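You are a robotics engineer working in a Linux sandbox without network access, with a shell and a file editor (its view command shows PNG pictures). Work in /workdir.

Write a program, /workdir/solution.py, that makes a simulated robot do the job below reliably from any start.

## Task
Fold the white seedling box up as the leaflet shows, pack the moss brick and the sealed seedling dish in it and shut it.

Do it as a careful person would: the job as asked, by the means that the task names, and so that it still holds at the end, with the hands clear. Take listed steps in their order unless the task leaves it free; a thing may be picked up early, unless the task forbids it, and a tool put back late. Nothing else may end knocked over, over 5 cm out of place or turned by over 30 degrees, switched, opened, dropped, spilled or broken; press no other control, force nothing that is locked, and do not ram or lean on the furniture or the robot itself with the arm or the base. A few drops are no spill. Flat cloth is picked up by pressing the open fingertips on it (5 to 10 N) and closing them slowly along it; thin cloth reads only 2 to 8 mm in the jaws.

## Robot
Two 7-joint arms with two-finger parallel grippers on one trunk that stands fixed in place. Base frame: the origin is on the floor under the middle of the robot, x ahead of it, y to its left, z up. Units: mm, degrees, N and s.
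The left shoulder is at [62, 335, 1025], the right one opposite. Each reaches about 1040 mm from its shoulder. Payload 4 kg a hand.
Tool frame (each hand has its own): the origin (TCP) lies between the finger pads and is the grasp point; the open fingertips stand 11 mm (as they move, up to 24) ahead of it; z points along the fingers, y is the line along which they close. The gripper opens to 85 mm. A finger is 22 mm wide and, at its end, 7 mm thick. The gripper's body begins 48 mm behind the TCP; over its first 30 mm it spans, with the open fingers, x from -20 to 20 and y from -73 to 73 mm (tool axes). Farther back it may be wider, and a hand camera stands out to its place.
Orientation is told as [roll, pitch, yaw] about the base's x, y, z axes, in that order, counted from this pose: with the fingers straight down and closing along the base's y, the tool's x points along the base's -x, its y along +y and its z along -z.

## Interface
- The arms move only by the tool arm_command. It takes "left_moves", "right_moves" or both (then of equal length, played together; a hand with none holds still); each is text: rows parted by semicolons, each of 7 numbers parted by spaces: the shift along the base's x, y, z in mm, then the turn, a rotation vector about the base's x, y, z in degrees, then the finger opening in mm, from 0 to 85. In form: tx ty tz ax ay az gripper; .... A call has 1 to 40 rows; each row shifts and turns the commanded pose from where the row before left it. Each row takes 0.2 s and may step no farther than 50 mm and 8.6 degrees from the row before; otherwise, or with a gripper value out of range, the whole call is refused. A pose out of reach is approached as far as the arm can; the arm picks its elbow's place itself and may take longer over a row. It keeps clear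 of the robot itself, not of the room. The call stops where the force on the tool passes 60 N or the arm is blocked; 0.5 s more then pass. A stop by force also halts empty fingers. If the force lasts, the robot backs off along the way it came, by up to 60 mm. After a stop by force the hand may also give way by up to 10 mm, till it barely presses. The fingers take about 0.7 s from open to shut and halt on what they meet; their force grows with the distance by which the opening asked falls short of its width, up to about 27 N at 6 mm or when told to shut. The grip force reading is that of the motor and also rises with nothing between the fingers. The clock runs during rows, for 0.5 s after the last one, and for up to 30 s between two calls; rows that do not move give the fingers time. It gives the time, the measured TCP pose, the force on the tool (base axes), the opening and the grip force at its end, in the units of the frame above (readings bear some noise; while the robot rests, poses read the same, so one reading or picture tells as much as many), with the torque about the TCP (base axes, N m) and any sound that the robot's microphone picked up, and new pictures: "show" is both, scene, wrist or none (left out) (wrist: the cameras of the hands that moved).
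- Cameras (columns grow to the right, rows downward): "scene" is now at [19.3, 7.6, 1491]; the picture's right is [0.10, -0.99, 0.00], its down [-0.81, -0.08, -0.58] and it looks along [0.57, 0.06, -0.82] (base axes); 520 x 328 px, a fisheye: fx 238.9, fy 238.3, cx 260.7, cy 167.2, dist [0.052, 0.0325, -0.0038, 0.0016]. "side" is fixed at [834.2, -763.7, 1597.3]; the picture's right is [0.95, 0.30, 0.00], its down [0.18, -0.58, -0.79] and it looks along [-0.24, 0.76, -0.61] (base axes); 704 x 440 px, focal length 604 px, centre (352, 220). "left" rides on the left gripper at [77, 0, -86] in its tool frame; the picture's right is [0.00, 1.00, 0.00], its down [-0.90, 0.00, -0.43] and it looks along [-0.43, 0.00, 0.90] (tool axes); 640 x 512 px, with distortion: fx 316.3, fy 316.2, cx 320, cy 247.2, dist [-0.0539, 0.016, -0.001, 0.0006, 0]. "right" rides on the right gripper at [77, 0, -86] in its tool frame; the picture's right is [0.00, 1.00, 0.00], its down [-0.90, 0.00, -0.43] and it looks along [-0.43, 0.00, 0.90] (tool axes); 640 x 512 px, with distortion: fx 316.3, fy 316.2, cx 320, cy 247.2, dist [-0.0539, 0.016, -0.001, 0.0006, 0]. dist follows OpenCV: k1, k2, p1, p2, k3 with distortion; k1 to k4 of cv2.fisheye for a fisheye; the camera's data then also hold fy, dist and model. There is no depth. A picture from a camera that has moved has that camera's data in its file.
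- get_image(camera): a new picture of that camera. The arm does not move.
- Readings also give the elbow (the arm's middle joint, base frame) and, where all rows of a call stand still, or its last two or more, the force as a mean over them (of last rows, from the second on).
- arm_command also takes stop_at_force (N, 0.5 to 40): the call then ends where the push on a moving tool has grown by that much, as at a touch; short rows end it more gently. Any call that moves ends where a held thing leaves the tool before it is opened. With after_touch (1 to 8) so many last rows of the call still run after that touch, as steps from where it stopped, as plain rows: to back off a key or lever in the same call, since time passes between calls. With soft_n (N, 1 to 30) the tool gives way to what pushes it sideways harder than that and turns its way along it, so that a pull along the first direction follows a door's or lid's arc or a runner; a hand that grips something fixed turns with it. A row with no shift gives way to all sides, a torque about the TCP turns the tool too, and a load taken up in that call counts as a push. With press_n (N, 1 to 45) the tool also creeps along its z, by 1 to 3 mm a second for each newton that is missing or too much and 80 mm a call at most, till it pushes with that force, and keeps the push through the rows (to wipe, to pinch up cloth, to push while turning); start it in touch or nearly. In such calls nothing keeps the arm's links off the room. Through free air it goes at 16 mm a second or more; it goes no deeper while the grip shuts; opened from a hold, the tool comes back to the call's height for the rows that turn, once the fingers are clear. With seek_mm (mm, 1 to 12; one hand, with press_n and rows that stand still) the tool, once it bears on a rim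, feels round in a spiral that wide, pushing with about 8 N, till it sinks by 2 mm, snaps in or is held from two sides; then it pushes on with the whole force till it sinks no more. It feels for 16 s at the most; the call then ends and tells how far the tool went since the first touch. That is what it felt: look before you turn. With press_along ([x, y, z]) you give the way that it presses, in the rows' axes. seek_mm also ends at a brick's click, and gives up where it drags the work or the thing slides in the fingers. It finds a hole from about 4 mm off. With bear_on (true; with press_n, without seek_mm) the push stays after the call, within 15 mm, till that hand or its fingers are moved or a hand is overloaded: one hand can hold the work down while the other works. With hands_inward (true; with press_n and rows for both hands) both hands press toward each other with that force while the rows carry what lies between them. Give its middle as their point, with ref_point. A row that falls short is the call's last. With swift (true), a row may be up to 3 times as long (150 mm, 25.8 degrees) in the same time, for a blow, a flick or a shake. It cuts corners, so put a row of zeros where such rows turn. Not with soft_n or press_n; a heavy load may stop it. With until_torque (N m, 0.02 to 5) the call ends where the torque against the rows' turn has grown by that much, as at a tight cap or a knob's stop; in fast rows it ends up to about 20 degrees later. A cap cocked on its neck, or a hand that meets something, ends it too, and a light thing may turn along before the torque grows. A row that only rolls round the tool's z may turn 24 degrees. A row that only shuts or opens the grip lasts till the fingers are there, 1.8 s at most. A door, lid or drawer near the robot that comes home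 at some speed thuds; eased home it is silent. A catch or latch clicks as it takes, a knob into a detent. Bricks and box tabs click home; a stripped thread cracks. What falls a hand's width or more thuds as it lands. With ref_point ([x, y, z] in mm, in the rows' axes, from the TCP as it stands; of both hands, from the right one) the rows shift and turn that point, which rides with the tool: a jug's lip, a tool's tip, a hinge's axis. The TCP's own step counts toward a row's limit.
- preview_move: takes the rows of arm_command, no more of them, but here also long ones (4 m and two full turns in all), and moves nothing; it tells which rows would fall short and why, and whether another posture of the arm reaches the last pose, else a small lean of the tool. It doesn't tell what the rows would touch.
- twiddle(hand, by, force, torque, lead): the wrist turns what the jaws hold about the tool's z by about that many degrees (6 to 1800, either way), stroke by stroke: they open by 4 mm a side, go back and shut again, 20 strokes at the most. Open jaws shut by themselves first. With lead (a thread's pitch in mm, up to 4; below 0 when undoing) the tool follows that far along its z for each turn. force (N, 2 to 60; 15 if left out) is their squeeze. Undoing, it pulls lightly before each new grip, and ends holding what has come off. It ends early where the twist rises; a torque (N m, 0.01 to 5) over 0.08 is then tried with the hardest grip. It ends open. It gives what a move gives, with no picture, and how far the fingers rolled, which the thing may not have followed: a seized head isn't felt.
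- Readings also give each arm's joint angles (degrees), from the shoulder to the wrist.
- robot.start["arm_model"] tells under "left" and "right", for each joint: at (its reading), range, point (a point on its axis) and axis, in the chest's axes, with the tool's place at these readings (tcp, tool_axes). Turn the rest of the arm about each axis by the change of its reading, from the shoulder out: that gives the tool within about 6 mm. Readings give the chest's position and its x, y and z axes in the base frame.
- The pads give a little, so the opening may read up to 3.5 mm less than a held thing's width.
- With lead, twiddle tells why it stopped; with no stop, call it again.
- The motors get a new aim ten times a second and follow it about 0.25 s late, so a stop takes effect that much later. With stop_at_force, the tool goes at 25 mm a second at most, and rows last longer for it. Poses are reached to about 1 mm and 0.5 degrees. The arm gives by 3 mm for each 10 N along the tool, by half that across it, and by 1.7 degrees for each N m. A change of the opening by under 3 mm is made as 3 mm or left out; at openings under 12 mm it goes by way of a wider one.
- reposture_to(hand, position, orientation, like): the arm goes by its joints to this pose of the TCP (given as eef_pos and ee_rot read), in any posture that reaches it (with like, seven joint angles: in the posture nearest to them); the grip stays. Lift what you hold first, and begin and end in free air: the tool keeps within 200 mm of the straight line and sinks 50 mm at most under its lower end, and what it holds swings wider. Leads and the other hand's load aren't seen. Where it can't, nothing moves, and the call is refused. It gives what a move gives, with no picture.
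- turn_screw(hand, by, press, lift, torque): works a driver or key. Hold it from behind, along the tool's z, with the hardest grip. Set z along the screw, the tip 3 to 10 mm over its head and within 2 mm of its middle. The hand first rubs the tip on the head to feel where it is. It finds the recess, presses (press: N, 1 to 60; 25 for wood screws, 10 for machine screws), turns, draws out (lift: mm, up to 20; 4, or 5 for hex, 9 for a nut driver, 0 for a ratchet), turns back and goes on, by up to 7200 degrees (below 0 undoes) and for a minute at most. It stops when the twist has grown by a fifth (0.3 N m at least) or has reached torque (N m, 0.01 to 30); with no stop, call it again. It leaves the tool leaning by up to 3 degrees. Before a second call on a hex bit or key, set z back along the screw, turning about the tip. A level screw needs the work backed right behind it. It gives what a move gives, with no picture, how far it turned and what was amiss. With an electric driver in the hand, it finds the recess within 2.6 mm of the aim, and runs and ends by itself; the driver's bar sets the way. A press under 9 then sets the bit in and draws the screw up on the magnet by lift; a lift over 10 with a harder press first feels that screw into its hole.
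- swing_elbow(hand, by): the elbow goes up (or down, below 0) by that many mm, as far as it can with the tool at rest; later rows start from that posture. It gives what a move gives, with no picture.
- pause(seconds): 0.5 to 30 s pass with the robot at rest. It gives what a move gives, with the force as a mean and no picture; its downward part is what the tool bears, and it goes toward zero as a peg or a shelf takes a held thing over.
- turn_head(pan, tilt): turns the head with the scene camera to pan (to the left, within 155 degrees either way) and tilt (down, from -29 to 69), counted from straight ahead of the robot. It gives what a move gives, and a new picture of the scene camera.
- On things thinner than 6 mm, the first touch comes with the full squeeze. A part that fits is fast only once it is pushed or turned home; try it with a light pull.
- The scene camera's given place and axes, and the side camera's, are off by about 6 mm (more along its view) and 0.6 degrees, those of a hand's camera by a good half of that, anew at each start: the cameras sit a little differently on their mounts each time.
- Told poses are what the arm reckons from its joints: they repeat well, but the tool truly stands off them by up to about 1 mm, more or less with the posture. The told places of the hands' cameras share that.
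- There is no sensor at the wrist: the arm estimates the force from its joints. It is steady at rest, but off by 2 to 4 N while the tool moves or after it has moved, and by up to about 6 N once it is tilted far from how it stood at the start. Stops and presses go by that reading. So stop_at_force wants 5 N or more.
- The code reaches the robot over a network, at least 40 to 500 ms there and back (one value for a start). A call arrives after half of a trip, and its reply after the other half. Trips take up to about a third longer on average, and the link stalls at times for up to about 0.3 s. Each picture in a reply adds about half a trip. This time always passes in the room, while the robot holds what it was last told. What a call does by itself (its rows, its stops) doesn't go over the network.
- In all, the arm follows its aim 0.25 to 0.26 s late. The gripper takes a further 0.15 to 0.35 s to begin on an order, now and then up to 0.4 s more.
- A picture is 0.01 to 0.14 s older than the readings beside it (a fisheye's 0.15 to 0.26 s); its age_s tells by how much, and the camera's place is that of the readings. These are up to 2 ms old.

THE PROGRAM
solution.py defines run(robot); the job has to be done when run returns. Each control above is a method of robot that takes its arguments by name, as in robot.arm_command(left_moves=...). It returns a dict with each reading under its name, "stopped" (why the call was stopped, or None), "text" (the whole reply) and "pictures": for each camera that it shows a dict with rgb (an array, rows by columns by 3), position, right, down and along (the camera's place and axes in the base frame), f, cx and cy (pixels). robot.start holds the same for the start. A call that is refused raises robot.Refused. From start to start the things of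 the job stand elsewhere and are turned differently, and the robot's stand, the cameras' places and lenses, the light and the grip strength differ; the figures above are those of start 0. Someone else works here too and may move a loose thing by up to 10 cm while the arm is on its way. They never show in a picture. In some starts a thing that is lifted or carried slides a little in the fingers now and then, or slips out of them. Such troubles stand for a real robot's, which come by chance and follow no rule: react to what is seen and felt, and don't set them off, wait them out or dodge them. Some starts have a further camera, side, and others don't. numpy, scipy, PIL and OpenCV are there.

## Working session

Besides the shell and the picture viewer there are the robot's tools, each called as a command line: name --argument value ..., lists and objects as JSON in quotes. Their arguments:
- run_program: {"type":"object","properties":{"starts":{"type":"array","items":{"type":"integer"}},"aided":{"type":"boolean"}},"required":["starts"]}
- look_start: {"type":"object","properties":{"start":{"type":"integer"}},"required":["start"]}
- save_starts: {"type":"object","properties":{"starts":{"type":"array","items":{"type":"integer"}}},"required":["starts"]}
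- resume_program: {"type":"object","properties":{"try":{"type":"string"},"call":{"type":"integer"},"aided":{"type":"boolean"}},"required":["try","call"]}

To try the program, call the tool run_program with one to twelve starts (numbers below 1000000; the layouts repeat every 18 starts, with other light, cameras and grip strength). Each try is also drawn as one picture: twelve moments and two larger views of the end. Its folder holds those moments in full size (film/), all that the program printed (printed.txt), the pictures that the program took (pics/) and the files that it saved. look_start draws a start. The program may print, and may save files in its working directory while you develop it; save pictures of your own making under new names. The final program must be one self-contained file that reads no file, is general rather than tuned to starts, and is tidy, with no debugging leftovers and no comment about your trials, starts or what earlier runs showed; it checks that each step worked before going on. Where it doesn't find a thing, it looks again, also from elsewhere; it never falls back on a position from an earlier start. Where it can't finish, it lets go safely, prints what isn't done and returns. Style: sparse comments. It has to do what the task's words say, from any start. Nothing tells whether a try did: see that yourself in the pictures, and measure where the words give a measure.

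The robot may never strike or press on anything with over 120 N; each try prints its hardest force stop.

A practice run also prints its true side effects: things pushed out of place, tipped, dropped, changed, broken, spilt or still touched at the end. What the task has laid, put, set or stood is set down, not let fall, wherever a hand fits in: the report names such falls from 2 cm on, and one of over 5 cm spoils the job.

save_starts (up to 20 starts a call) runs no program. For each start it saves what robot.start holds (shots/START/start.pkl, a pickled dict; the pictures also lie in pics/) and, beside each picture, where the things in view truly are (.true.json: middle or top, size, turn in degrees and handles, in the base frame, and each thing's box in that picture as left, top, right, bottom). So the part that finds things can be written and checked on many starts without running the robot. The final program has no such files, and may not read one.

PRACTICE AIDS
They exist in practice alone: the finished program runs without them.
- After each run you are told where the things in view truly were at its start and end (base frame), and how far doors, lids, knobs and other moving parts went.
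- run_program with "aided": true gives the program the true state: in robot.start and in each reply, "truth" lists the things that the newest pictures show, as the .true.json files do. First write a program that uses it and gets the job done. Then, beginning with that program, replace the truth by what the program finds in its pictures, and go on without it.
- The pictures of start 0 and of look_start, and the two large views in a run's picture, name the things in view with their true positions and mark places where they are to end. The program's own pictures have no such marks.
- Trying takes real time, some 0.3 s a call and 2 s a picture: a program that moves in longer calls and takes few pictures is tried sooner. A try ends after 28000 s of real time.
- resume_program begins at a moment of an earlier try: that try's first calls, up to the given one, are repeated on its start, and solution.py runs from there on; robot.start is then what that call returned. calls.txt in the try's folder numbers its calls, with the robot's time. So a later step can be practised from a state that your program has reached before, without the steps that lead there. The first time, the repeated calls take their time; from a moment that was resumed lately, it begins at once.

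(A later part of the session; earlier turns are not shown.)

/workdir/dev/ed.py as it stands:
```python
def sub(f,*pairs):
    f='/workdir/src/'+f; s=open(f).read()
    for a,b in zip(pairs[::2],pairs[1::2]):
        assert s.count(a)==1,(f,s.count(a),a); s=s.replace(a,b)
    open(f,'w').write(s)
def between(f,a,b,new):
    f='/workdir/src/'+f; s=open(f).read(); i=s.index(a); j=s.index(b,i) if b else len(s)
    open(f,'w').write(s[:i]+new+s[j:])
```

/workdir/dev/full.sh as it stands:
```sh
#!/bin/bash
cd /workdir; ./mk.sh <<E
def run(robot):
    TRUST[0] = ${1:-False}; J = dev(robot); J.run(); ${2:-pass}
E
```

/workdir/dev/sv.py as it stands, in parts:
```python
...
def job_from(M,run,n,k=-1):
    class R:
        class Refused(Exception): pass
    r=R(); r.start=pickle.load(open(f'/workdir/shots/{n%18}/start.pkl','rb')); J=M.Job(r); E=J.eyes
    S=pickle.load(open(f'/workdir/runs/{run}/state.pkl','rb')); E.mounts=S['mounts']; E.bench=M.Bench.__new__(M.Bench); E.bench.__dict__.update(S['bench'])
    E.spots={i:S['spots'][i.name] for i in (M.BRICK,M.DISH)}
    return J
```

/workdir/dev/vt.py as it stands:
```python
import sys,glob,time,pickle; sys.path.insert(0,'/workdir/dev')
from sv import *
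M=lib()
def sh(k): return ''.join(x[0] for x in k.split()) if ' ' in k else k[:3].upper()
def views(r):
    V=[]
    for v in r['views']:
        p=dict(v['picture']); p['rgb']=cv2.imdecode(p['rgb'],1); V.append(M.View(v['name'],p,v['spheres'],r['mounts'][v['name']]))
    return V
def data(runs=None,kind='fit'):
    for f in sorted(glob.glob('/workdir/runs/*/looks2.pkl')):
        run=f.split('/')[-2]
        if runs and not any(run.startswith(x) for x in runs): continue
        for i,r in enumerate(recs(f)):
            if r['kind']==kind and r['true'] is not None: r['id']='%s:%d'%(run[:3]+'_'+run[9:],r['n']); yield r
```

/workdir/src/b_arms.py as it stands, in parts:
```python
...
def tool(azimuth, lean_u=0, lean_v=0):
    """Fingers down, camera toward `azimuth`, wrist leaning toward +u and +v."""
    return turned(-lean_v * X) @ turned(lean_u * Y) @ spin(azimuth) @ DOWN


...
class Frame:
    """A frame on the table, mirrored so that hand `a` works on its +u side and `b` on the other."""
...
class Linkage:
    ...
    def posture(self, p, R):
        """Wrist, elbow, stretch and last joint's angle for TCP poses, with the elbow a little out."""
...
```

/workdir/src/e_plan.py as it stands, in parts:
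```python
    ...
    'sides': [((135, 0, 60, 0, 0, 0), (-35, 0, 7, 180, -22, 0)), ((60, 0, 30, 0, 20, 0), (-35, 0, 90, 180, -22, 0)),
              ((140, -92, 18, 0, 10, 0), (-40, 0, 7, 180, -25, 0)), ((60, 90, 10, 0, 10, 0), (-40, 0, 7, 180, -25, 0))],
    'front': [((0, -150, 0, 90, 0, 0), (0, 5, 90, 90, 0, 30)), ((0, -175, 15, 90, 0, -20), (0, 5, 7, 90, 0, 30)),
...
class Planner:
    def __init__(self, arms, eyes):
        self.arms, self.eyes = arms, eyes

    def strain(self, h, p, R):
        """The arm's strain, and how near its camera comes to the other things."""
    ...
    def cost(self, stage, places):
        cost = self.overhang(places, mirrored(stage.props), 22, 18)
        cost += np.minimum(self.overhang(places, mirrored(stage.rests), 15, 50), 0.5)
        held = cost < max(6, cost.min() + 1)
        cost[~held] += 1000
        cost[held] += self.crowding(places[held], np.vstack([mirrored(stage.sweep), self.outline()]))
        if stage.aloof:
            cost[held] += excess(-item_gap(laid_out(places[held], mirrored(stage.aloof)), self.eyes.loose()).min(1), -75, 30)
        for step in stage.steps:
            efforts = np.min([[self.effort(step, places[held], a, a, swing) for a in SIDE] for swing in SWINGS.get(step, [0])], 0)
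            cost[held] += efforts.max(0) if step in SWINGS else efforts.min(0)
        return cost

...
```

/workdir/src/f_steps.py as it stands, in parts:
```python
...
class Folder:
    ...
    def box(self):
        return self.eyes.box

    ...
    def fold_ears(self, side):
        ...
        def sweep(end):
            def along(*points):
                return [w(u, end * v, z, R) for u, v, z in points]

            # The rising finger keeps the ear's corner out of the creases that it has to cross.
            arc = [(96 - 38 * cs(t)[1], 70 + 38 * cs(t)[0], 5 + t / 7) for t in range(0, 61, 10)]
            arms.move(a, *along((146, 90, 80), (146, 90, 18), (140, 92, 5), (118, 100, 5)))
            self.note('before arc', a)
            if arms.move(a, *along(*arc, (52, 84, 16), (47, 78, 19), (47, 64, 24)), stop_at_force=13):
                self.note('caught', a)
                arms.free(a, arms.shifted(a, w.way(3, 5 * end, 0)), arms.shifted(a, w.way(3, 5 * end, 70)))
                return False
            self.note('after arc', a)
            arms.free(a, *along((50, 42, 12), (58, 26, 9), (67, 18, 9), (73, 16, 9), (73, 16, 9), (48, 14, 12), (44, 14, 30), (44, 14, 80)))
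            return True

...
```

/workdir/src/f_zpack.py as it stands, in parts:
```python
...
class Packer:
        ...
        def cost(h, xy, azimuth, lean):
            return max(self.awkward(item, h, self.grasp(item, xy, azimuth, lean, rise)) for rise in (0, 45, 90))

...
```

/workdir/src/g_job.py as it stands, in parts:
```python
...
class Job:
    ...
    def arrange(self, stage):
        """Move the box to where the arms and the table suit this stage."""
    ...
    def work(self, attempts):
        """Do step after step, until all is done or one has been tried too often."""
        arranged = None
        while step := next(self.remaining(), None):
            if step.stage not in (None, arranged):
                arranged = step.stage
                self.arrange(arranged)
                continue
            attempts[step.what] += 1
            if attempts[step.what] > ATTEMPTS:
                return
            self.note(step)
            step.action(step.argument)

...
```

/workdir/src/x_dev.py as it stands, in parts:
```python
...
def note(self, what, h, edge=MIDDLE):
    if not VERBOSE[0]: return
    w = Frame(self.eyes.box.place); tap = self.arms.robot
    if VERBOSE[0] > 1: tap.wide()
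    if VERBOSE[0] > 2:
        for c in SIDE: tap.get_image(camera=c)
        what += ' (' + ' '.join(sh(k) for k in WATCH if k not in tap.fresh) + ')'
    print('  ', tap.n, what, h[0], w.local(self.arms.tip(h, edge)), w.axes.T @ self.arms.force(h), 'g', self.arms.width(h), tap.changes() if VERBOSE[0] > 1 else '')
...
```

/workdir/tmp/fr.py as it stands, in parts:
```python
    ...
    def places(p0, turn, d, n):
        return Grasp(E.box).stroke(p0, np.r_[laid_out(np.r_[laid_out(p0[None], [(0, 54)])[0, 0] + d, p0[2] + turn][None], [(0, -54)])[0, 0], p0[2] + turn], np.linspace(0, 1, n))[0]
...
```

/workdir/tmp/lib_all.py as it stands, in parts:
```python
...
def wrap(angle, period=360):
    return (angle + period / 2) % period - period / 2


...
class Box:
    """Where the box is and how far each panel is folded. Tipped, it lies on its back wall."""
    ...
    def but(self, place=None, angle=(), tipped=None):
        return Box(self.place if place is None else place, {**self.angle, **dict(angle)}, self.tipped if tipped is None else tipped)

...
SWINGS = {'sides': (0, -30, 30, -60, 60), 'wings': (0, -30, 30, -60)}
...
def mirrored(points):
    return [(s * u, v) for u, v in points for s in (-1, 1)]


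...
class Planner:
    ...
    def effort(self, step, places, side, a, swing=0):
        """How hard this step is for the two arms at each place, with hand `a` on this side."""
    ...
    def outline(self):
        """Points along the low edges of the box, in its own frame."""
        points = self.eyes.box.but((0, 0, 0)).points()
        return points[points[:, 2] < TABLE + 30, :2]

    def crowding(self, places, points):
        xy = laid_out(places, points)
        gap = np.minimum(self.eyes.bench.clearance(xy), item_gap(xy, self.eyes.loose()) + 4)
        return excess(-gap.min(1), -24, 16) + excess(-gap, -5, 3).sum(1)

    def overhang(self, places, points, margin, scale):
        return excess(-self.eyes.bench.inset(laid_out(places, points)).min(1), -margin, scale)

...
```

run_program --starts '[75,36,60,43]' --aided true

```text
start 75: the program ran to its end; ended at 557 s after 195 calls; force stops 0; side effects: none; picture: runs/161_start75/film.png
truly, at the start (base frame, mm): white seedling box middle [434.0, 136.0, 741.0], turned -75.0 degrees; moss brick middle [615.0, -51.0, 748.0], turned -32.0 degrees; white seedling box inside top [436.0, 136.0, 743.0], turned -75.0 degrees; sealed seedling dish middle [743.0, 52.0, 748.0], turned -26.0 degrees; red vent plug middle [693.0, -134.0, 750.0], turned 135.0 degrees; white seedling box right side middle [462.0, 32.0, 741.0], turned to 0.0 degrees (shut 90.0, open 0.0); white seedling box right back ear middle [545.0, 55.0, 741.0], turned to 0.0 degrees (shut 90.0, open 0.0); red vent plug middle [739.0, -180.0, 750.0], turned 135.0 degrees; white seedling box right front ear middle [376.0, 9.0, 741.0], turned to -0.0 degrees (shut 90.0, open 0.0); white seedling box left back ear middle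 [490.0, 261.0, 741.0], turned to 0.0 degrees (shut 90.0, open 0.0); white seedling box left side middle [406.0, 239.0, 741.0], turned to 0.0 degrees (shut 90.0, open 0.0); orange float middle [760.0, -258.0, 773.0], turned 135.0 degrees; white seedling box left lid wing middle [574.0, 274.0, 741.0], turned to 0.0 degrees (shut 90.0, open 0.0); white seedling box right lid wing middle [625.0, 87.0, 741.0], turned to 0.0 degrees (shut 90.0, open 0.0); white seedling box left front ear middle [320.0, 216.0, 741.0], turned to -0.0 degrees (shut 90.0, open 0.0); white seedling box back wall middle [518.0, 158.0, 741.0], turned to -0.0 degrees (shut 90.0, open 0.0)
truly, at the end (base frame, mm): white seedling box middle [492.0, 108.0, 742.0], turned -45.0 degrees; moss brick middle [615.0, -51.0, 748.0], turned -32.0 degrees; white seedling box inside top [493.0, 109.0, 743.0], turned -45.0 degrees; sealed seedling dish middle [743.0, 52.0, 748.0], turned -26.0 degrees; white seedling box left back ear middle [477.0, 237.0, 762.0], turned to -44.3 degrees (shut 90.0, open 0.0); white seedling box left lid wing middle [546.0, 298.0, 742.0], turned to 0.0 degrees (shut 90.0, open 0.0); white seedling box left side middle [431.0, 169.0, 762.0], turned to 90.0 degrees (shut 90.0, open 0.0); white seedling box left front ear middle [360.0, 125.0, 762.0], turned to -44.3 degrees (shut 90.0, open 0.0); white seedling box lid middle [612.0, 226.0, 742.0], turned to -0.0 degrees (shut 90.0, open 0.0); white seedling box back wall middle [554.0, 169.0, 742.0], turned to 0.0 degrees (shut 90.0, open 0.0); box leaflet middle [764.0, 398.0, 873.0], turned -49.0 degrees; white seedling box lid flap middle [668.0, 281.0, 741.0], turned to -0.0 degrees (shut 90.0, open 0.0)
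truly, parts that move: white seedling box right side turns from 90 (shut) to 0 (open) degrees: 0 at the start, 0 to 159.6 on the way, 90.5 at the end; white seedling box right back ear turns from 90 (shut) to 0 (open) degrees: 0 at the start, -75.4 to 0.1 on the way, -41.7 at the end; white seedling box right front ear turns from 90 (shut) to 0 (open) degrees: -0 at the start, -75.4 to -0 on the way, -41.6 at the end; white seedling box left back ear turns from 90 (shut) to 0 (open) degrees: 0 at the start, -78.9 to 0.3 on the way, -44.3 at the end; white seedling box left side turns from 90 (shut) to 0 (open) degrees: 0 at the start, 0 to 160.8 on the way, 90 at the end; white seedling box left lid wing turns from 90 (shut) to 0 (open) degrees: 0 at the start, 0 to 0 on the way, 0 at the end; white seedling box right lid wing turns from 90 (shut) to 0 (open) degrees: 0 at the start, 0 to 0 on the way, -0 at the end; white seedling box left front ear turns from 90 (shut) to 0 (open) degrees: -0 at the start, -78.9 to 0.2 on the way, -44.3 at the end
survey [434.  135.4 -74.9] [-0.  -0.6  0.1] [-1. -1.] [-1.  0.]
18 fold_side r
  34 @435,135,-75 rbe -42 rfe -42 rs 94
46 fold_side l
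  63 @489,111,-45 lbe -44 lfe -44 ls 95 rs 91
63 fold_ears r
  !! 72 right hand out of reach, approached as far as the arm can: row 3 (row 3: joint 4 at its end (1 is at the shoulder); short by 5.0 mm and 0.0 degrees)
Setback: a pose is out of reach
  STOP 76 stopped in row 3 (left hand): the held thing left the tool; the commanded pose is now the 
89 fold_ears r
  !! 97 right hand out of reach, approached as far as the arm can: row 3 (row 3: joint 4 at its end (1 is at the shoulder); short by 5.0 mm and 0.0 degrees)
Setback: a pose is out of reach
  STOP 101 stopped in row 3 (left hand): the held thing left the tool; the commanded pose is now the 
114 fold_ears r
  !! 122 right hand out of reach, approached as far as the arm can: row 3 (row 3: joint 4 at its end (1 is at the shoulder); short by 5.0 mm and 0.0 degrees)
Setback: a pose is out of reach
  STOP 126 stopped in row 3 (left hand): the held thing left the tool; the commanded pose is now the 
  139 @491,109,-45 ls 92
139 fold_ears r
  !! 147 right hand out of reach, approached as far as the arm can: row 3 (row 3: joint 4 at its end (1 is at the shoulder); short by 5.0 mm and 0.0 degrees)
Setback: a pose is out of reach
  STOP 151 stopped in row 3 (left hand): the held thing left the tool; the commanded pose is now the 
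  164 ls 90
164 fold_ears r
  !! 172 right hand out of reach, approached as far as the arm can: row 3 (row 3: joint 4 at its end (1 is at the shoulder); short by 5.0 mm and 0.0 degrees)
Setback: a pose is out of reach
  STOP 176 stopped in row 3 (left hand): the held thing left the tool; the commanded pose is now the 
Not done: fold in the right ears, fold in the left ears, raise the front wall, lock the front wall, raise the back wall, fold in the right wing, fold in the left wing, fold in the flap, pack the moss brick, pack the seedling dish, shut the lid

start 36: the program ran to its end; ended at 690 s after 314 calls; force stops 0; side effects: none; picture: runs/161_start36/film.png
truly, at the start (base frame, mm): white seedling box middle [496.0, 175.0, 741.0], turned -43.0 degrees; moss brick middle [679.0, 54.0, 748.0], turned 31.0 degrees; white seedling box inside top [497.0, 176.0, 743.0], turned -43.0 degrees; sealed seedling dish middle [606.0, -26.0, 748.0], turned -105.0 degrees; white seedling box right front ear middle [513.0, 37.0, 741.0], turned to -0.0 degrees (shut 90.0, open 0.0); red vent plug middle [728.0, -99.0, 750.0], turned 135.0 degrees; white seedling box left back ear middle [477.0, 311.0, 741.0], turned to 0.0 degrees (shut 90.0, open 0.0); white seedling box left side middle [418.0, 248.0, 741.0], turned to 0.0 degrees (shut 90.0, open 0.0); white seedling box back wall middle [556.0, 239.0, 741.0], turned to -0.0 degrees (shut 90.0, open 0.0); white seedling box left lid wing middle [542.0, 367.0, 741.0], turned to 0.0 degrees (shut 90.0, open 0.0); white seedling box lid middle [612.0, 299.0, 741.0], turned to -0.0 degrees (shut 90.0, open 0.0); white seedling box right side middle [574.0, 102.0, 741.0], turned to 0.0 degrees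 (shut 90.0, open 0.0); white seedling box front wall middle [436.0, 111.0, 741.0], turned to -0.0 degrees (shut 90.0, open 0.0); white seedling box left front ear middle [357.0, 183.0, 741.0], turned to -0.0 degrees (shut 90.0, open 0.0); red vent plug middle [774.0, -145.0, 750.0], turned 135.0 degrees; white seedling box inner wall middle [404.0, 77.0, 741.0], turned to 0.0 degrees (shut 90.0, open 0.0)
truly, at the end (base frame, mm): white seedling box middle [431.0, 170.0, 741.0], turned -51.0 degrees; moss brick middle [413.0, 194.0, 751.0], turned -50.0 degrees; white seedling box inside top [432.0, 171.0, 743.0], turned -51.0 degrees; sealed seedling dish middle [458.0, 141.0, 751.0], turned -115.0 degrees; white seedling box left back ear middle [441.0, 258.0, 761.0], turned to 89.4 degrees (shut 90.0, open 0.0); white seedling box left lid wing middle [384.0, 235.0, 768.0], turned to 98.7 degrees (shut 90.0, open 0.0); white seedling box left side middle [377.0, 237.0, 762.0], turned to 91.5 degrees (shut 90.0, open 0.0); white seedling box lid middle [437.0, 174.0, 783.0], turned to 92.8 degrees (shut 90.0, open 0.0); white seedling box back wall middle [484.0, 212.0, 762.0], turned to 86.9 degrees (shut 90.0, open 0.0); white seedling box left front ear middle [344.0, 177.0, 761.0], turned to 89.5 degrees (shut 90.0, open 0.0); white seedling box wall top middle [382.0, 130.0, 782.0], turned to 91.6 degrees (shut 90.0, open 0.0); white seedling box lid flap middle [388.0, 135.0, 767.0], turned to 86.5 degrees (shut 90.0, open 0.0); white seedling box right back ear middle [520.0, 161.0, 762.0], turned to 89.3 degrees (shut 90.0, open 0.0); white seedling box inner wall middle [385.0, 132.0, 762.0], turned to 87.4 degrees (shut 90.0, open 0.0); white seedling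 box front wall middle [379.0, 128.0, 762.0], turned to 89.3 degrees (shut 90.0, open 0.0); white seedling box right lid wing middle [485.0, 111.0, 768.0], turned to 98.7 degrees (shut 90.0, open 0.0)
truly, parts that move: white seedling box right front ear turns from 90 (shut) to 0 (open) degrees: -0 at the start, -75.1 to 109.5 on the way, 89.5 at the end; white seedling box left back ear turns from 90 (shut) to 0 (open) degrees: 0 at the start, -78.6 to 114 on the way, 89.4 at the end; white seedling box left side turns from 90 (shut) to 0 (open) degrees: 0 at the start, 0 to 160.6 on the way, 91.5 at the end; white seedling box back wall turns from 90 (shut) to 0 (open) degrees: -0 at the start, -0.3 to 90.6 on the way, 86.9 at the end; white seedling box left lid wing turns from 90 (shut) to 0 (open) degrees: 0 at the start, 0 to 172 on the way, 98.7 at the end; white seedling box lid turns from 90 (shut) to 0 (open) degrees: -0 at the start, -0.1 to 92.8 on the way, 92.8 at the end; white seedling box right side turns from 90 (shut) to 0 (open) degrees: 0 at the start, 0 to 159.5 on the way, 90.3 at the end; white seedling box front wall turns from 90 (shut) to 0 (open) degrees: -0 at the start, -0 to 90.9 on the way, 89.3 at the end
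survey [496.  175.1 -43.4] [ 0.   0.1 -0.4] [-1.  2.] [0. 2.]
  29 @439,129,-43 
29 fold_side r
  45 rbe -42 rfe -42 rs 94
57 fold_side l
  73 @503,204,-80 lbe -44 lfe -44 ls 95 rs 92
73 fold_ears r
  90 @504,202,-80 rbe 86 rfe 87
90 fold_ears l
  107 @507,209,-80 lbe 87 lfe 86 ls 92
107 raise_front r
  125 FRO 34 INN 29 TOP 4
125 roll_front r
  !! 143 heard: click, click
  150 FRO 89 INN 86 lfe 90 rfe 90 TOP 93
162 raise_back r
  176 @421,169,-85 BAC 34
176 fold_wing r
  192 rw 99
192 fold_wing l
  208 @424,171,-85 lw 99
208 fold_flap r
  224 @426,174,-85 FLA 46
224 set_tray_down r
242 pack 
   left 36.0 -50.7511135476291 -10
   246 moss brick [681.   54.5  30. ] 0.80 off [2.  0.5] -1 z 8
   261 moss brick [413.2 194.7 130. ] 0.69 off [-0.8 -0.3] 0 z 11
261 pack 
   right 140.0 129.20844204668776 -10
   265 seedling dish [607.5 -25.    0. ] 0.75 off [1.5 1. ] -75 z 8
   280 seedling dish [460.1 141.8   0. ] 0.57 off [1.1 0.8] -65 z 11
280 shut_lid r
  283  | {'FLA': (37, 46)}
  STOP 303 stopped in row 4 (right hand): the held thing left the tool; the commanded pose is now the
  307 @431,170,-51 BAC 87 FLA 86 lbe 89 LID 93 rbe 89
The box is folded, packed and shut.

start 60: the program ran to its end; ended at 657 s after 298 calls; force stops 0; side effects: none; picture: runs/161_start60/film.png
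truly, at the start (base frame, mm): white seedling box middle [493.0, 127.0, 741.0], turned 106.0 degrees; moss brick middle [702.0, -97.0, 748.0], turned 62.0 degrees; white seedling box inside top [491.0, 127.0, 743.0], turned 106.0 degrees; sealed seedling dish middle [393.0, -163.0, 748.0], turned -93.0 degrees; red vent plug middle [445.0, -335.0, 750.0], turned 90.0 degrees; white seedling box right side middle [463.0, 230.0, 741.0], turned to 0.0 degrees (shut 90.0, open 0.0); white seedling box right front ear middle [549.0, 255.0, 741.0], turned to -0.0 degrees (shut 90.0, open 0.0); white seedling box front wall middle [577.0, 152.0, 741.0], turned to -0.0 degrees (shut 90.0, open 0.0); clear dome middle [605.0, -390.0, 790.0], turned -90.0 degrees; white seedling box wall top middle [600.0, 158.0, 741.0], turned to -0.0 degrees (shut 90.0, open 0.0); white seedling box right back ear middle [380.0, 206.0, 741.0], turned to 0.0 degrees (shut 90.0, open 0.0); white seedling box inner wall middle [622.0, 165.0, 741.0], turned to 0.0 degrees (shut 90.0, open 0.0); white seedling box back wall middle [409.0, 103.0, 741.0], turned to -0.0 degrees (shut 90.0, open 0.0); white seedling box left back ear middle [439.0, 1.0, 741.0], turned to 0.0 degrees (shut 90.0, open 0.0); red vent plug middle [445.0, -400.0, 750.0], turned 90.0 degrees; white seedling box left side middle [523.0, 24.0, 741.0], turned to 0.0 degrees (shut 90.0, open 0.0)
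truly, at the end (base frame, mm): white seedling box middle [427.0, 79.0, 741.0], turned -49.0 degrees; moss brick middle [408.0, 104.0, 751.0], turned 131.0 degrees; white seedling box inside top [428.0, 81.0, 743.0], turned -49.0 degrees; sealed seedling dish middle [452.0, 57.0, 751.0], turned -103.0 degrees; orange float middle [405.0, -470.0, 773.0], turned 90.0 degrees; red vent plug middle [445.0, -400.0, 750.0], turned 90.0 degrees; red vent plug middle [445.0, -335.0, 750.0], turned 90.0 degrees; black gauge tube middle [475.0, -470.0, 762.0], turned 90.0 degrees; clear dome middle [605.0, -390.0, 790.0], turned -90.0 degrees; white seedling box left back ear middle [433.0, 168.0, 761.0], turned to 89.4 degrees (shut 90.0, open 0.0); white seedling box left lid wing middle [378.0, 143.0, 768.0], turned to 98.3 degrees (shut 90.0, open 0.0); white seedling box left side middle [370.0, 145.0, 762.0], turned to 91.0 degrees (shut 90.0, open 0.0); white seedling box back wall middle [478.0, 124.0, 762.0], turned to 86.9 degrees (shut 90.0, open 0.0); green water tray middle [525.0, -640.0, 757.0], turned -90.0 degrees; white seedling box lid middle [432.0, 84.0, 783.0], turned to 93.0 degrees (shut 90.0, open 0.0); white seedling box left front ear middle [339.0, 84.0, 762.0], turned to 89.5 degrees (shut 90.0, open 0.0)
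truly, parts that move: white seedling box right side turns from 90 (shut) to 0 (open) degrees: 0 at the start, 0 to 160.1 on the way, 90.2 at the end; white seedling box right front ear turns from 90 (shut) to 0 (open) degrees: -0 at the start, -77.2 to 107.5 on the way, 89.5 at the end; white seedling box front wall turns from 90 (shut) to 0 (open) degrees: -0 at the start, -0 to 90.8 on the way, 89.3 at the end; white seedling box wall top turns from 90 (shut) to 0 (open) degrees: -0 at the start, -0 to 94.7 on the way, 91.6 at the end; white seedling box right back ear turns from 90 (shut) to 0 (open) degrees: 0 at the start, -77.1 to 115.3 on the way, 89.3 at the end; white seedling box inner wall turns from 90 (shut) to 0 (open) degrees: 0 at the start, 0 to 130.5 on the way, 87.5 at the end; white seedling box back wall turns from 90 (shut) to 0 (open) degrees: -0 at the start, -0.3 to 90.6 on the way, 86.9 at the end; white seedling box left back ear turns from 90 (shut) to 0 (open) degrees: 0 at the start, -75.9 to 112.3 on the way, 89.4 at the end
survey [492.4 126.7 106. ] [-0.6 -0.3 -0. ] [-4.  1.] [-3.  3.]
18 fold_side l
  34 @494,127,106 lbe -42 lfe -42 ls 94
46 fold_side r
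  62 @512,99,-85 ls 92 rbe -43 rfe -43 rs 94
62 fold_ears r
  79 @514,96,-85 rbe 87 rfe 86 rs 92
79 fold_ears l
  96 @515,101,-85 lbe 86 lfe 86
96 raise_front r
  114 @517,100,-85 FRO 34 INN 25 TOP 3
114 roll_front r
  !! 130 heard: click, click
  137 @515,99,-85 FRO 89 INN 86 lfe 90 rfe 90 TOP 93
149 raise_back r
  163 @430,81,-75 BAC 34
163 fold_wing r
  179 rw 99
179 fold_wing l
  195 lw 99
195 fold_flap r
  211 @432,80,-74 FLA 44
211 set_tray_down r
229 pack 
   right 60.0 130.05978793077156 -10
   232 moss brick [702.5 -94.5  62. ] 0.79 off [0.5 2.5] 0 z 8
   247 moss brick [414.9 104.3 130. ] 0.58 off [-0.1  1.3] 0 z 11
247 pack 
   right 320.0 -50.42807301278651 0
   250 seedling dish [ 394.5 -167.     0. ] 0.60 off [ 1.5 -4. ] -87 z 8
   265 seedling dish [454.6  56.8   0. ] 0.25 off [-0.4 -1.2] -77 z 11
265 shut_lid r
  291 @427,79,-49 BAC 87 FLA 86 lbe 89 LID 93 rbe 89 rs 90
The box is folded, packed and shut.

start 43: the program ran to its end; ended at 682 s after 298 calls; force stops 0; side effects: none; picture: runs/161_start43/film.png
truly, at the start (base frame, mm): white seedling box middle [413.0, 76.0, 741.0], turned -58.0 degrees; moss brick middle [501.0, -96.0, 748.0], turned -133.0 degrees; white seedling box inside top [414.0, 77.0, 743.0], turned -58.0 degrees; sealed seedling dish middle [567.0, -169.0, 748.0], turned -145.0 degrees; white seedling box lid middle [556.0, 166.0, 741.0], turned to -0.0 degrees (shut 90.0, open 0.0); white seedling box back wall middle [487.0, 123.0, 741.0], turned to -0.0 degrees (shut 90.0, open 0.0); white seedling box left lid wing middle [507.0, 250.0, 741.0], turned to 0.0 degrees (shut 90.0, open 0.0); white seedling box left back ear middle [430.0, 213.0, 741.0], turned to 0.0 degrees (shut 90.0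, open 0.0); white seedling box lid flap middle [622.0, 207.0, 741.0], turned to 0.0 degrees (shut 90.0, open 0.0); white seedling box right lid wing middle [610.0, 85.0, 741.0], turned to 0.0 degrees (shut 90.0, open 0.0); white seedling box right back ear middle [543.0, 32.0, 741.0], turned to 0.0 degrees (shut 90.0, open 0.0); white seedling box left side middle [356.0, 167.0, 741.0], turned to 0.0 degrees (shut 90.0, open 0.0); white seedling box right side middle [470.0, -15.0, 741.0], turned to 0.0 degrees (shut 90.0, open 0.0); white seedling box front wall middle [339.0, 30.0, 741.0], turned to -0.0 degrees (shut 90.0, open 0.0); box leaflet middle [754.0, 353.0, 873.0], turned -47.0 degrees; white seedling box left front ear middle [281.0, 120.0, 741.0], turned to -0.0 degrees (shut 90.0, open 0.0)
truly, at the end (base frame, mm): white seedling box middle [429.0, 89.0, 741.0], turned -50.0 degrees; moss brick middle [412.0, 109.0, 751.0], turned -51.0 degrees; white seedling box inside top [430.0, 90.0, 743.0], turned -50.0 degrees; sealed seedling dish middle [454.0, 60.0, 751.0], turned -135.0 degrees; white seedling box left back ear middle [437.0, 177.0, 761.0], turned to 89.4 degrees (shut 90.0, open 0.0); white seedling box left lid wing middle [381.0, 152.0, 768.0], turned to 98.8 degrees (shut 90.0, open 0.0); white seedling box left side middle [373.0, 154.0, 762.0], turned to 91.6 degrees (shut 90.0, open 0.0); white seedling box back wall middle [481.0, 132.0, 762.0], turned to 86.9 degrees (shut 90.0, open 0.0); white seedling box lid middle [434.0, 93.0, 783.0], turned to 92.5 degrees (shut 90.0, open 0.0); box leaflet middle [754.0, 353.0, 873.0], turned -47.0 degrees; white seedling box left front ear middle [342.0, 94.0, 761.0], turned to 89.5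 degrees (shut 90.0, open 0.0); white seedling box right back ear middle [518.0, 82.0, 762.0], turned to 89.3 degrees (shut 90.0, open 0.0); white seedling box wall top middle [381.0, 47.0, 782.0], turned to 91.2 degrees (shut 90.0, open 0.0); white seedling box lid flap middle [387.0, 53.0, 767.0], turned to 86.6 degrees (shut 90.0, open 0.0); white seedling box inner wall middle [383.0, 50.0, 762.0], turned to 87.8 degrees (shut 90.0, open 0.0)
truly, parts that move: white seedling box lid turns from 90 (shut) to 0 (open) degrees: -0 at the start, -0.1 to 92.5 on the way, 92.5 at the end; white seedling box back wall turns from 90 (shut) to 0 (open) degrees: -0 at the start, -0.3 to 90.6 on the way, 86.9 at the end; white seedling box left lid wing turns from 90 (shut) to 0 (open) degrees: 0 at the start, 0 to 172 on the way, 98.8 at the end; white seedling box left back ear turns from 90 (shut) to 0 (open) degrees: 0 at the start, -78.8 to 113.9 on the way, 89.4 at the end; white seedling box lid flap turns from 90 (shut) to 0 (open) degrees: 0 at the start, 0 to 104 on the way, 86.6 at the end; white seedling box right lid wing turns from 90 (shut) to 0 (open) degrees: 0 at the start, 0 to 172 on the way, 98.7 at the end; white seedling box right back ear turns from 90 (shut) to 0 (open) degrees: 0 at the start, -76.3 to 112.6 on the way, 89.3 at the end; white seedling box left side turns from 90 (shut) to 0 (open) degrees: 0 at the start, 0 to 160.7 on the way, 91.6 at the end
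survey [412.6  75.6 -57.9] [-0.4 -0.4  0.1] [1. 0.] [-1.  1.]
18 fold_side r
  34 @413,75,-58 rbe -42 rfe -42 rs 94
46 fold_side l
  62 @522,94,-85 lbe -44 lfe -44 ls 95 rs 92
62 fold_ears r
  79 @523,91,-85 rbe 87 rfe 86
79 fold_ears l
  96 @525,96,-85 lbe 87 lfe 86 ls 92
96 raise_front r
  114 FRO 33 INN 29 TOP 2
114 roll_front r
  !! 132 heard: click, click
  138 @526,94,-85 FRO 89 INN 86 lfe 90 rfe 90 TOP 93
150 raise_back r
  164 @431,90,-75 BAC 34
164 fold_wing r
  180 rw 99
180 fold_wing l
  196 lw 99
196 fold_flap r
  212 @433,91,-75 FLA 46
212 set_tray_down r
230 pack 
   left 228.0 -50.39357229292827 0
   233 moss brick [500.5 -96.   48. ] 0.75 off [-0.5  0. ] 1 z 8
   248 moss brick [414.2 111.7 128. ] 0.71 off [ 0.2 -0.3] -1 z 11
248 pack 
   right 300.0 -50.24242532390315 0
   251 seedling dish [ 567. -170.    0.] 0.61 off [ 0. -1.] -35 z 8
   266 seedling dish [456.5  61.6   0. ] 0.28 off [-0.5 -0.4] -45 z 11
266 shut_lid r
  292 @429,89,-50 BAC 87 FLA 87 lbe 89 LID 92 rbe 89
The box is folded, packed and shut.
```

```bash
cd /workdir; cat dev/bm.py; cat > tmp/p3.py <<'E'
import sys; sys.path.insert(0,'/workdir/dev')
from vt import *
J=job_from(M,'161_start75',75); E=J.eyes; P=J.planner
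E.box=M.Box((435,135,-75)).but(angle={'right side':94,'right front ear':-42,'right back ear':-42})
grid = np.mgrid[280:620:10, -340:340:10, -140:-10:5].reshape(3, -1).T.astype(float)
c=P.cost(M.TRAY,grid)
def parts(pl):
    pl=np.array([pl],float); st=M.TRAY
    print(pl[0],'tot',P.cost(st,pl),'props',P.overhang(pl,M.mirrored(st.props),22,18),'crowd',P.crowding(pl,np.vstack([M.mirrored(st.sweep),P.outline()])),*[(s,np.min([[P.effort(s,pl,a,a,w) for a in M.SIDE] for w in M.SWINGS.get(s,[0])],0).ravel()) for s in st.steps])
for yaw in range(-110,-20,10):
    k=np.flatnonzero(grid[:,2]==yaw); parts(grid[k[c[k].argmin()]])
parts((490,110,-45)); parts((435,135,-75))
E
python3 tmp/p3.py; python3 dev/bm.py 161_start75
```

```text
import sys; sys.path.insert(0,'/workdir/dev')
from vt import *
def bench_pic(run, boxes=(), leaf=None):
    S=pickle.load(open(f'/workdir/runs/{run}/state.pkl','rb'))
    B=M.Bench.__new__(M.Bench); B.__dict__.update(S['bench'])
    f=sorted(glob.glob(f'/workdir/runs/{run}/pics/*scene.json'))
    room=B.room; im=cv2.applyColorMap(np.uint8(room.clip(0,100)*2.5),cv2.COLORMAP_VIRIDIS); im[room==0]=(0,0,160)
    im[np.abs(B.inset(M.MAP[...,:2]))<2.5]=255
    im=cv2.resize(im,None,fx=3,fy=3,interpolation=cv2.INTER_NEAREST)
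    def px(xy): return tuple(np.int32(M.to_cells(np.array(xy))[::-1]*3+1))
    for b in boxes:
        for p in b.points(): cv2.circle(im,px(p[:2]),1,(255,255,255),-1)
    for p in leaf or []: cv2.circle(im,px(p),4,(0,255,255),-1)
    return im[::-1,::-1]
if __name__=='__main__':
    run=sys.argv[1]; R=list(data([run]))
    bs=[M.Box(*r['true']) for r in R if r['n'] in map(int,sys.argv[2:])]
    cv2.imwrite('/workdir/tmp/a.png',bench_pic(run,bs))
[ 470.  190. -110.] tot [9.86] props [0.] crowd [0.18] ('sides', array([3.76, 0.02])) ('front', array([ 4.09, 19.37])) ('roll', array([1.83, 9.04]))
[ 470.  190. -100.] tot [8.58] props [0.] crowd [0.07] ('sides', array([2.05, 0.02])) ('front', array([ 3.06, 46.  ])) ('roll', array([ 3.4 , 30.83]))
[500. 180. -90.] tot [3.66] props [0.] crowd [0.95] ('sides', array([1.14, 0.02])) ('front', array([  1.02, 127.8 ])) ('roll', array([  0.54, 101.53]))
[490. 150. -80.] tot [2.57] props [0.] crowd [0.29] ('sides', array([0.2 , 0.73])) ('front', array([  1.22, 101.73])) ('roll', array([ 0.32, 83.61]))
[480. 120. -70.] tot [3.44] props [0.] crowd [0.03] ('sides', array([0.02, 1.9 ])) ('front', array([ 1.08, 69.91])) ('roll', array([ 0.43, 58.66]))
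[470.  80. -60.] tot [5.72] props [0.04] crowd [0.01] ('sides', array([0.02, 3.41])) ('front', array([ 0.76, 29.7 ])) ('roll', array([ 1.02, 24.69]))
[480. 100. -50.] tot [4.35] props [0.] crowd [0.11] ('sides', array([0.47, 2.68])) ('front', array([ 0.09, 77.46])) ('roll', array([ 1.33, 70.66]))
[500.  90. -40.] tot [3.22] props [0.] crowd [0.17] ('sides', array([1.72, 0.58])) ('front', array([ 0.04, 98.25])) ('roll', array([ 1.25, 95.96]))
[460. 100. -30.] tot [3.03] props [0.] crowd [0.] ('sides', array([0.81, 0.76])) ('front', array([ 0.13, 56.46])) ('roll', array([ 1.79, 55.31]))
[490. 110. -45.] tot [2.32] props [0.] crowd [0.06] ('sides', array([1.05, 1.27])) ('front', array([  0.01, 115.35])) ('roll', array([  0.97, 109.32]))
[435. 135. -75.] tot [9.81] props [0.] crowd [0.] ('sides', array([0.23, 3.4 ])) ('front', array([ 4.87, 22.41])) ('roll', array([ 1.53, 20.55]))
```

View /workdir/tmp/a.png

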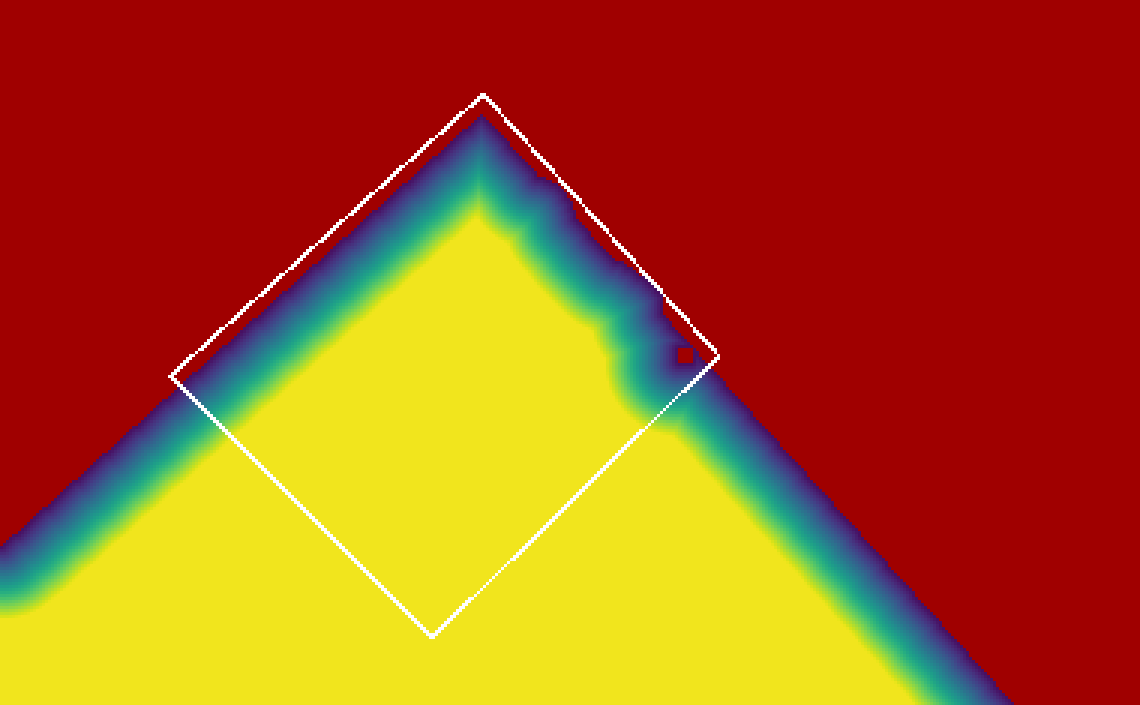

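```bash
cd /workdir; sed -n '70,73p' runs/161_start75/calls.txt | cut -c1-300; cat >> tmp/p3.py <<'E'
print()
pl=np.array([[490,110,-45.]])
for side in M.SIDE:
  for a in M.SIDE:
    print(side,a,[round(float(P.effort('sides',pl,side,a,w)[0]),1) for w in M.SWINGS['sides']])
w=M.Frame(pl[0],'right')
for q in ((146,90,80),(146,90,18),(118,100,5),(146,-90,80),(135,0,60)):
    p=w(*q,M.tool(0,10)); print(q,J.arms.linkage['right'].posture(p.p,p.R)[2:])
E
python3 tmp/p3.py | tail -10
```

```text
70 201.9 s arm_command
71 202.0 s get_image
72 203.8 s arm_command
73 205.4 s arm_command

right right [1.1, 1.4, 1.2, 1.1, 1.1]
right left [9.8, 12.9, 5.5, 32.1, 2.6]
left right [10.9, 8.6, 12.8, 6.5, 12.9]
left left [1.3, 1.8, 1.3, 18.1, 2.6]
(146, 90, 80) (np.float64(745.012778000651), np.float64(-77.79438937918695))
(146, 90, 18) (np.float64(737.2439240979094), np.float64(-76.99851731789941))
(118, 100, 5) (np.float64(739.1526553780516), np.float64(-79.09019470980996))
(146, -90, 80) (np.float64(576.4152076604498), np.float64(-88.42689871734743))
(135, 0, 60) (np.float64(653.3539065445709), np.float64(-86.49399206169944))
```

```bash
cd /workdir; cat > tmp/e.py <<'E'
import sys; sys.path.insert(0,'dev')
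from ed import *
sub('e_plan.py','((60, 90, 10, 0, 10, 0), (-40, 0, 7, 180, -25, 0))],','((110, 100, 10, 0, 10, 0), (-40, 0, 7, 180, -25, 0)),\n              ((60, 90, 10, 0, 10, 0), (-40, 0, 7, 180, -25, 0)), ((146, 90, 60, 0, 10, 0), (-40, 0, 7, 180, -25, 0))],')
sub('f_steps.py','(146, 90, 80), (146, 90, 18)','(146, 90, 60), (146, 90, 18)')
E
python3 tmp/e.py; python3 tmp/p3.py
```

```text
[ 470.  190. -110.] tot [9.86] props [0.] crowd [0.18] ('sides', array([3.76, 0.03])) ('front', array([ 4.09, 19.37])) ('roll', array([1.83, 9.04]))
[ 470.  190. -100.] tot [8.58] props [0.] crowd [0.07] ('sides', array([2.05, 0.02])) ('front', array([ 3.06, 46.  ])) ('roll', array([ 3.4 , 30.83]))
[500. 180. -90.] tot [3.66] props [0.] crowd [0.95] ('sides', array([1.14, 0.02])) ('front', array([  1.02, 127.8 ])) ('roll', array([  0.54, 101.53]))
[490. 150. -80.] tot [2.57] props [0.] crowd [0.29] ('sides', array([0.2 , 0.73])) ('front', array([  1.22, 101.73])) ('roll', array([ 0.32, 83.61]))
[480. 120. -70.] tot [3.44] props [0.] crowd [0.03] ('sides', array([0.02, 1.9 ])) ('front', array([ 1.08, 69.91])) ('roll', array([ 0.43, 58.66]))
[470.  80. -60.] tot [5.72] props [0.04] crowd [0.01] ('sides', array([0.02, 3.41])) ('front', array([ 0.76, 29.7 ])) ('roll', array([ 1.02, 24.69]))
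[480. 110. -50.] tot [5.15] props [0.] crowd [0.] ('sides', array([0.94, 3.79])) ('front', array([ 0.03, 93.41])) ('roll', array([ 1.28, 85.65]))
[440. 110. -40.] tot [7.53] props [0.04] crowd [0.] ('sides', array([0.86, 2.7 ])) ('front', array([ 0.46, 47.33])) ('roll', array([ 3.83, 43.56]))
[430.  90. -30.] tot [6.29] props [1.89] crowd [0.] ('sides', array([1.48, 1.88])) ('front', array([ 0.73, 23.9 ])) ('roll', array([ 1.29, 20.65]))
[490. 110. -45.] tot [12.32] props [0.] crowd [0.06] ('sides', array([11.27,  3.51])) ('front', array([  0.01, 115.35])) ('roll', array([  0.97, 109.32]))
[435. 135. -75.] tot [9.81] props [0.] crowd [0.] ('sides', array([0.23, 3.4 ])) ('front', array([ 4.87, 22.41])) ('roll', array([ 1.53, 20.55]))

right right [11.3, 11.6, 11.4, 11.3, 11.3]
right left [9.8, 12.9, 5.5, 32.1, 2.6]
left right [26.8, 23.8, 29.4, 22.1, 30.0]
left left [3.5, 4.0, 3.5, 20.4, 4.8]
(146, 90, 80) (np.float64(745.012778000651), np.float64(-77.79438937918695))
(146, 90, 18) (np.float64(737.2439240979094), np.float64(-76.99851731789941))
(118, 100, 5) (np.float64(739.1526553780516), np.float64(-79.09019470980996))
(146, -90, 80) (np.float64(576.4152076604498), np.float64(-88.42689871734743))
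(135, 0, 60) (np.float64(653.3539065445709), np.float64(-86.49399206169944))
```

```bash
cd /workdir; cat > tmp/e.py <<'E'
import sys; sys.path.insert(0,'dev')
from ed import *
sub('e_plan.py','''        self.arms, self.eyes = arms, eyes
''','''        self.arms, self.eyes = arms, eyes
        self.shunned = []  # stages, and places at which they have gone wrong
''','''        held = cost < max(6''','''        for place in [place for failed, place in self.shunned if failed is stage]:
            cost += 3 * np.exp(-(wrap(places[:, 2] - place[2]) / 15) ** 2 - ((places - place)[:, :2] ** 2).sum(1) / 40 ** 2)
        held = cost < max(6''')
sub('g_job.py','''            self.note(step)
''','''            if attempts[step.what] % 3 == 0 and step.stage:
                self.planner.shunned.append((step.stage, self.eyes.box.place))
                self.arrange(step.stage)
                continue
            self.note(step)
''','5, 6','8, 7')
E
python3 tmp/e.py; dev/full.sh True
```

```text
(no output)
```

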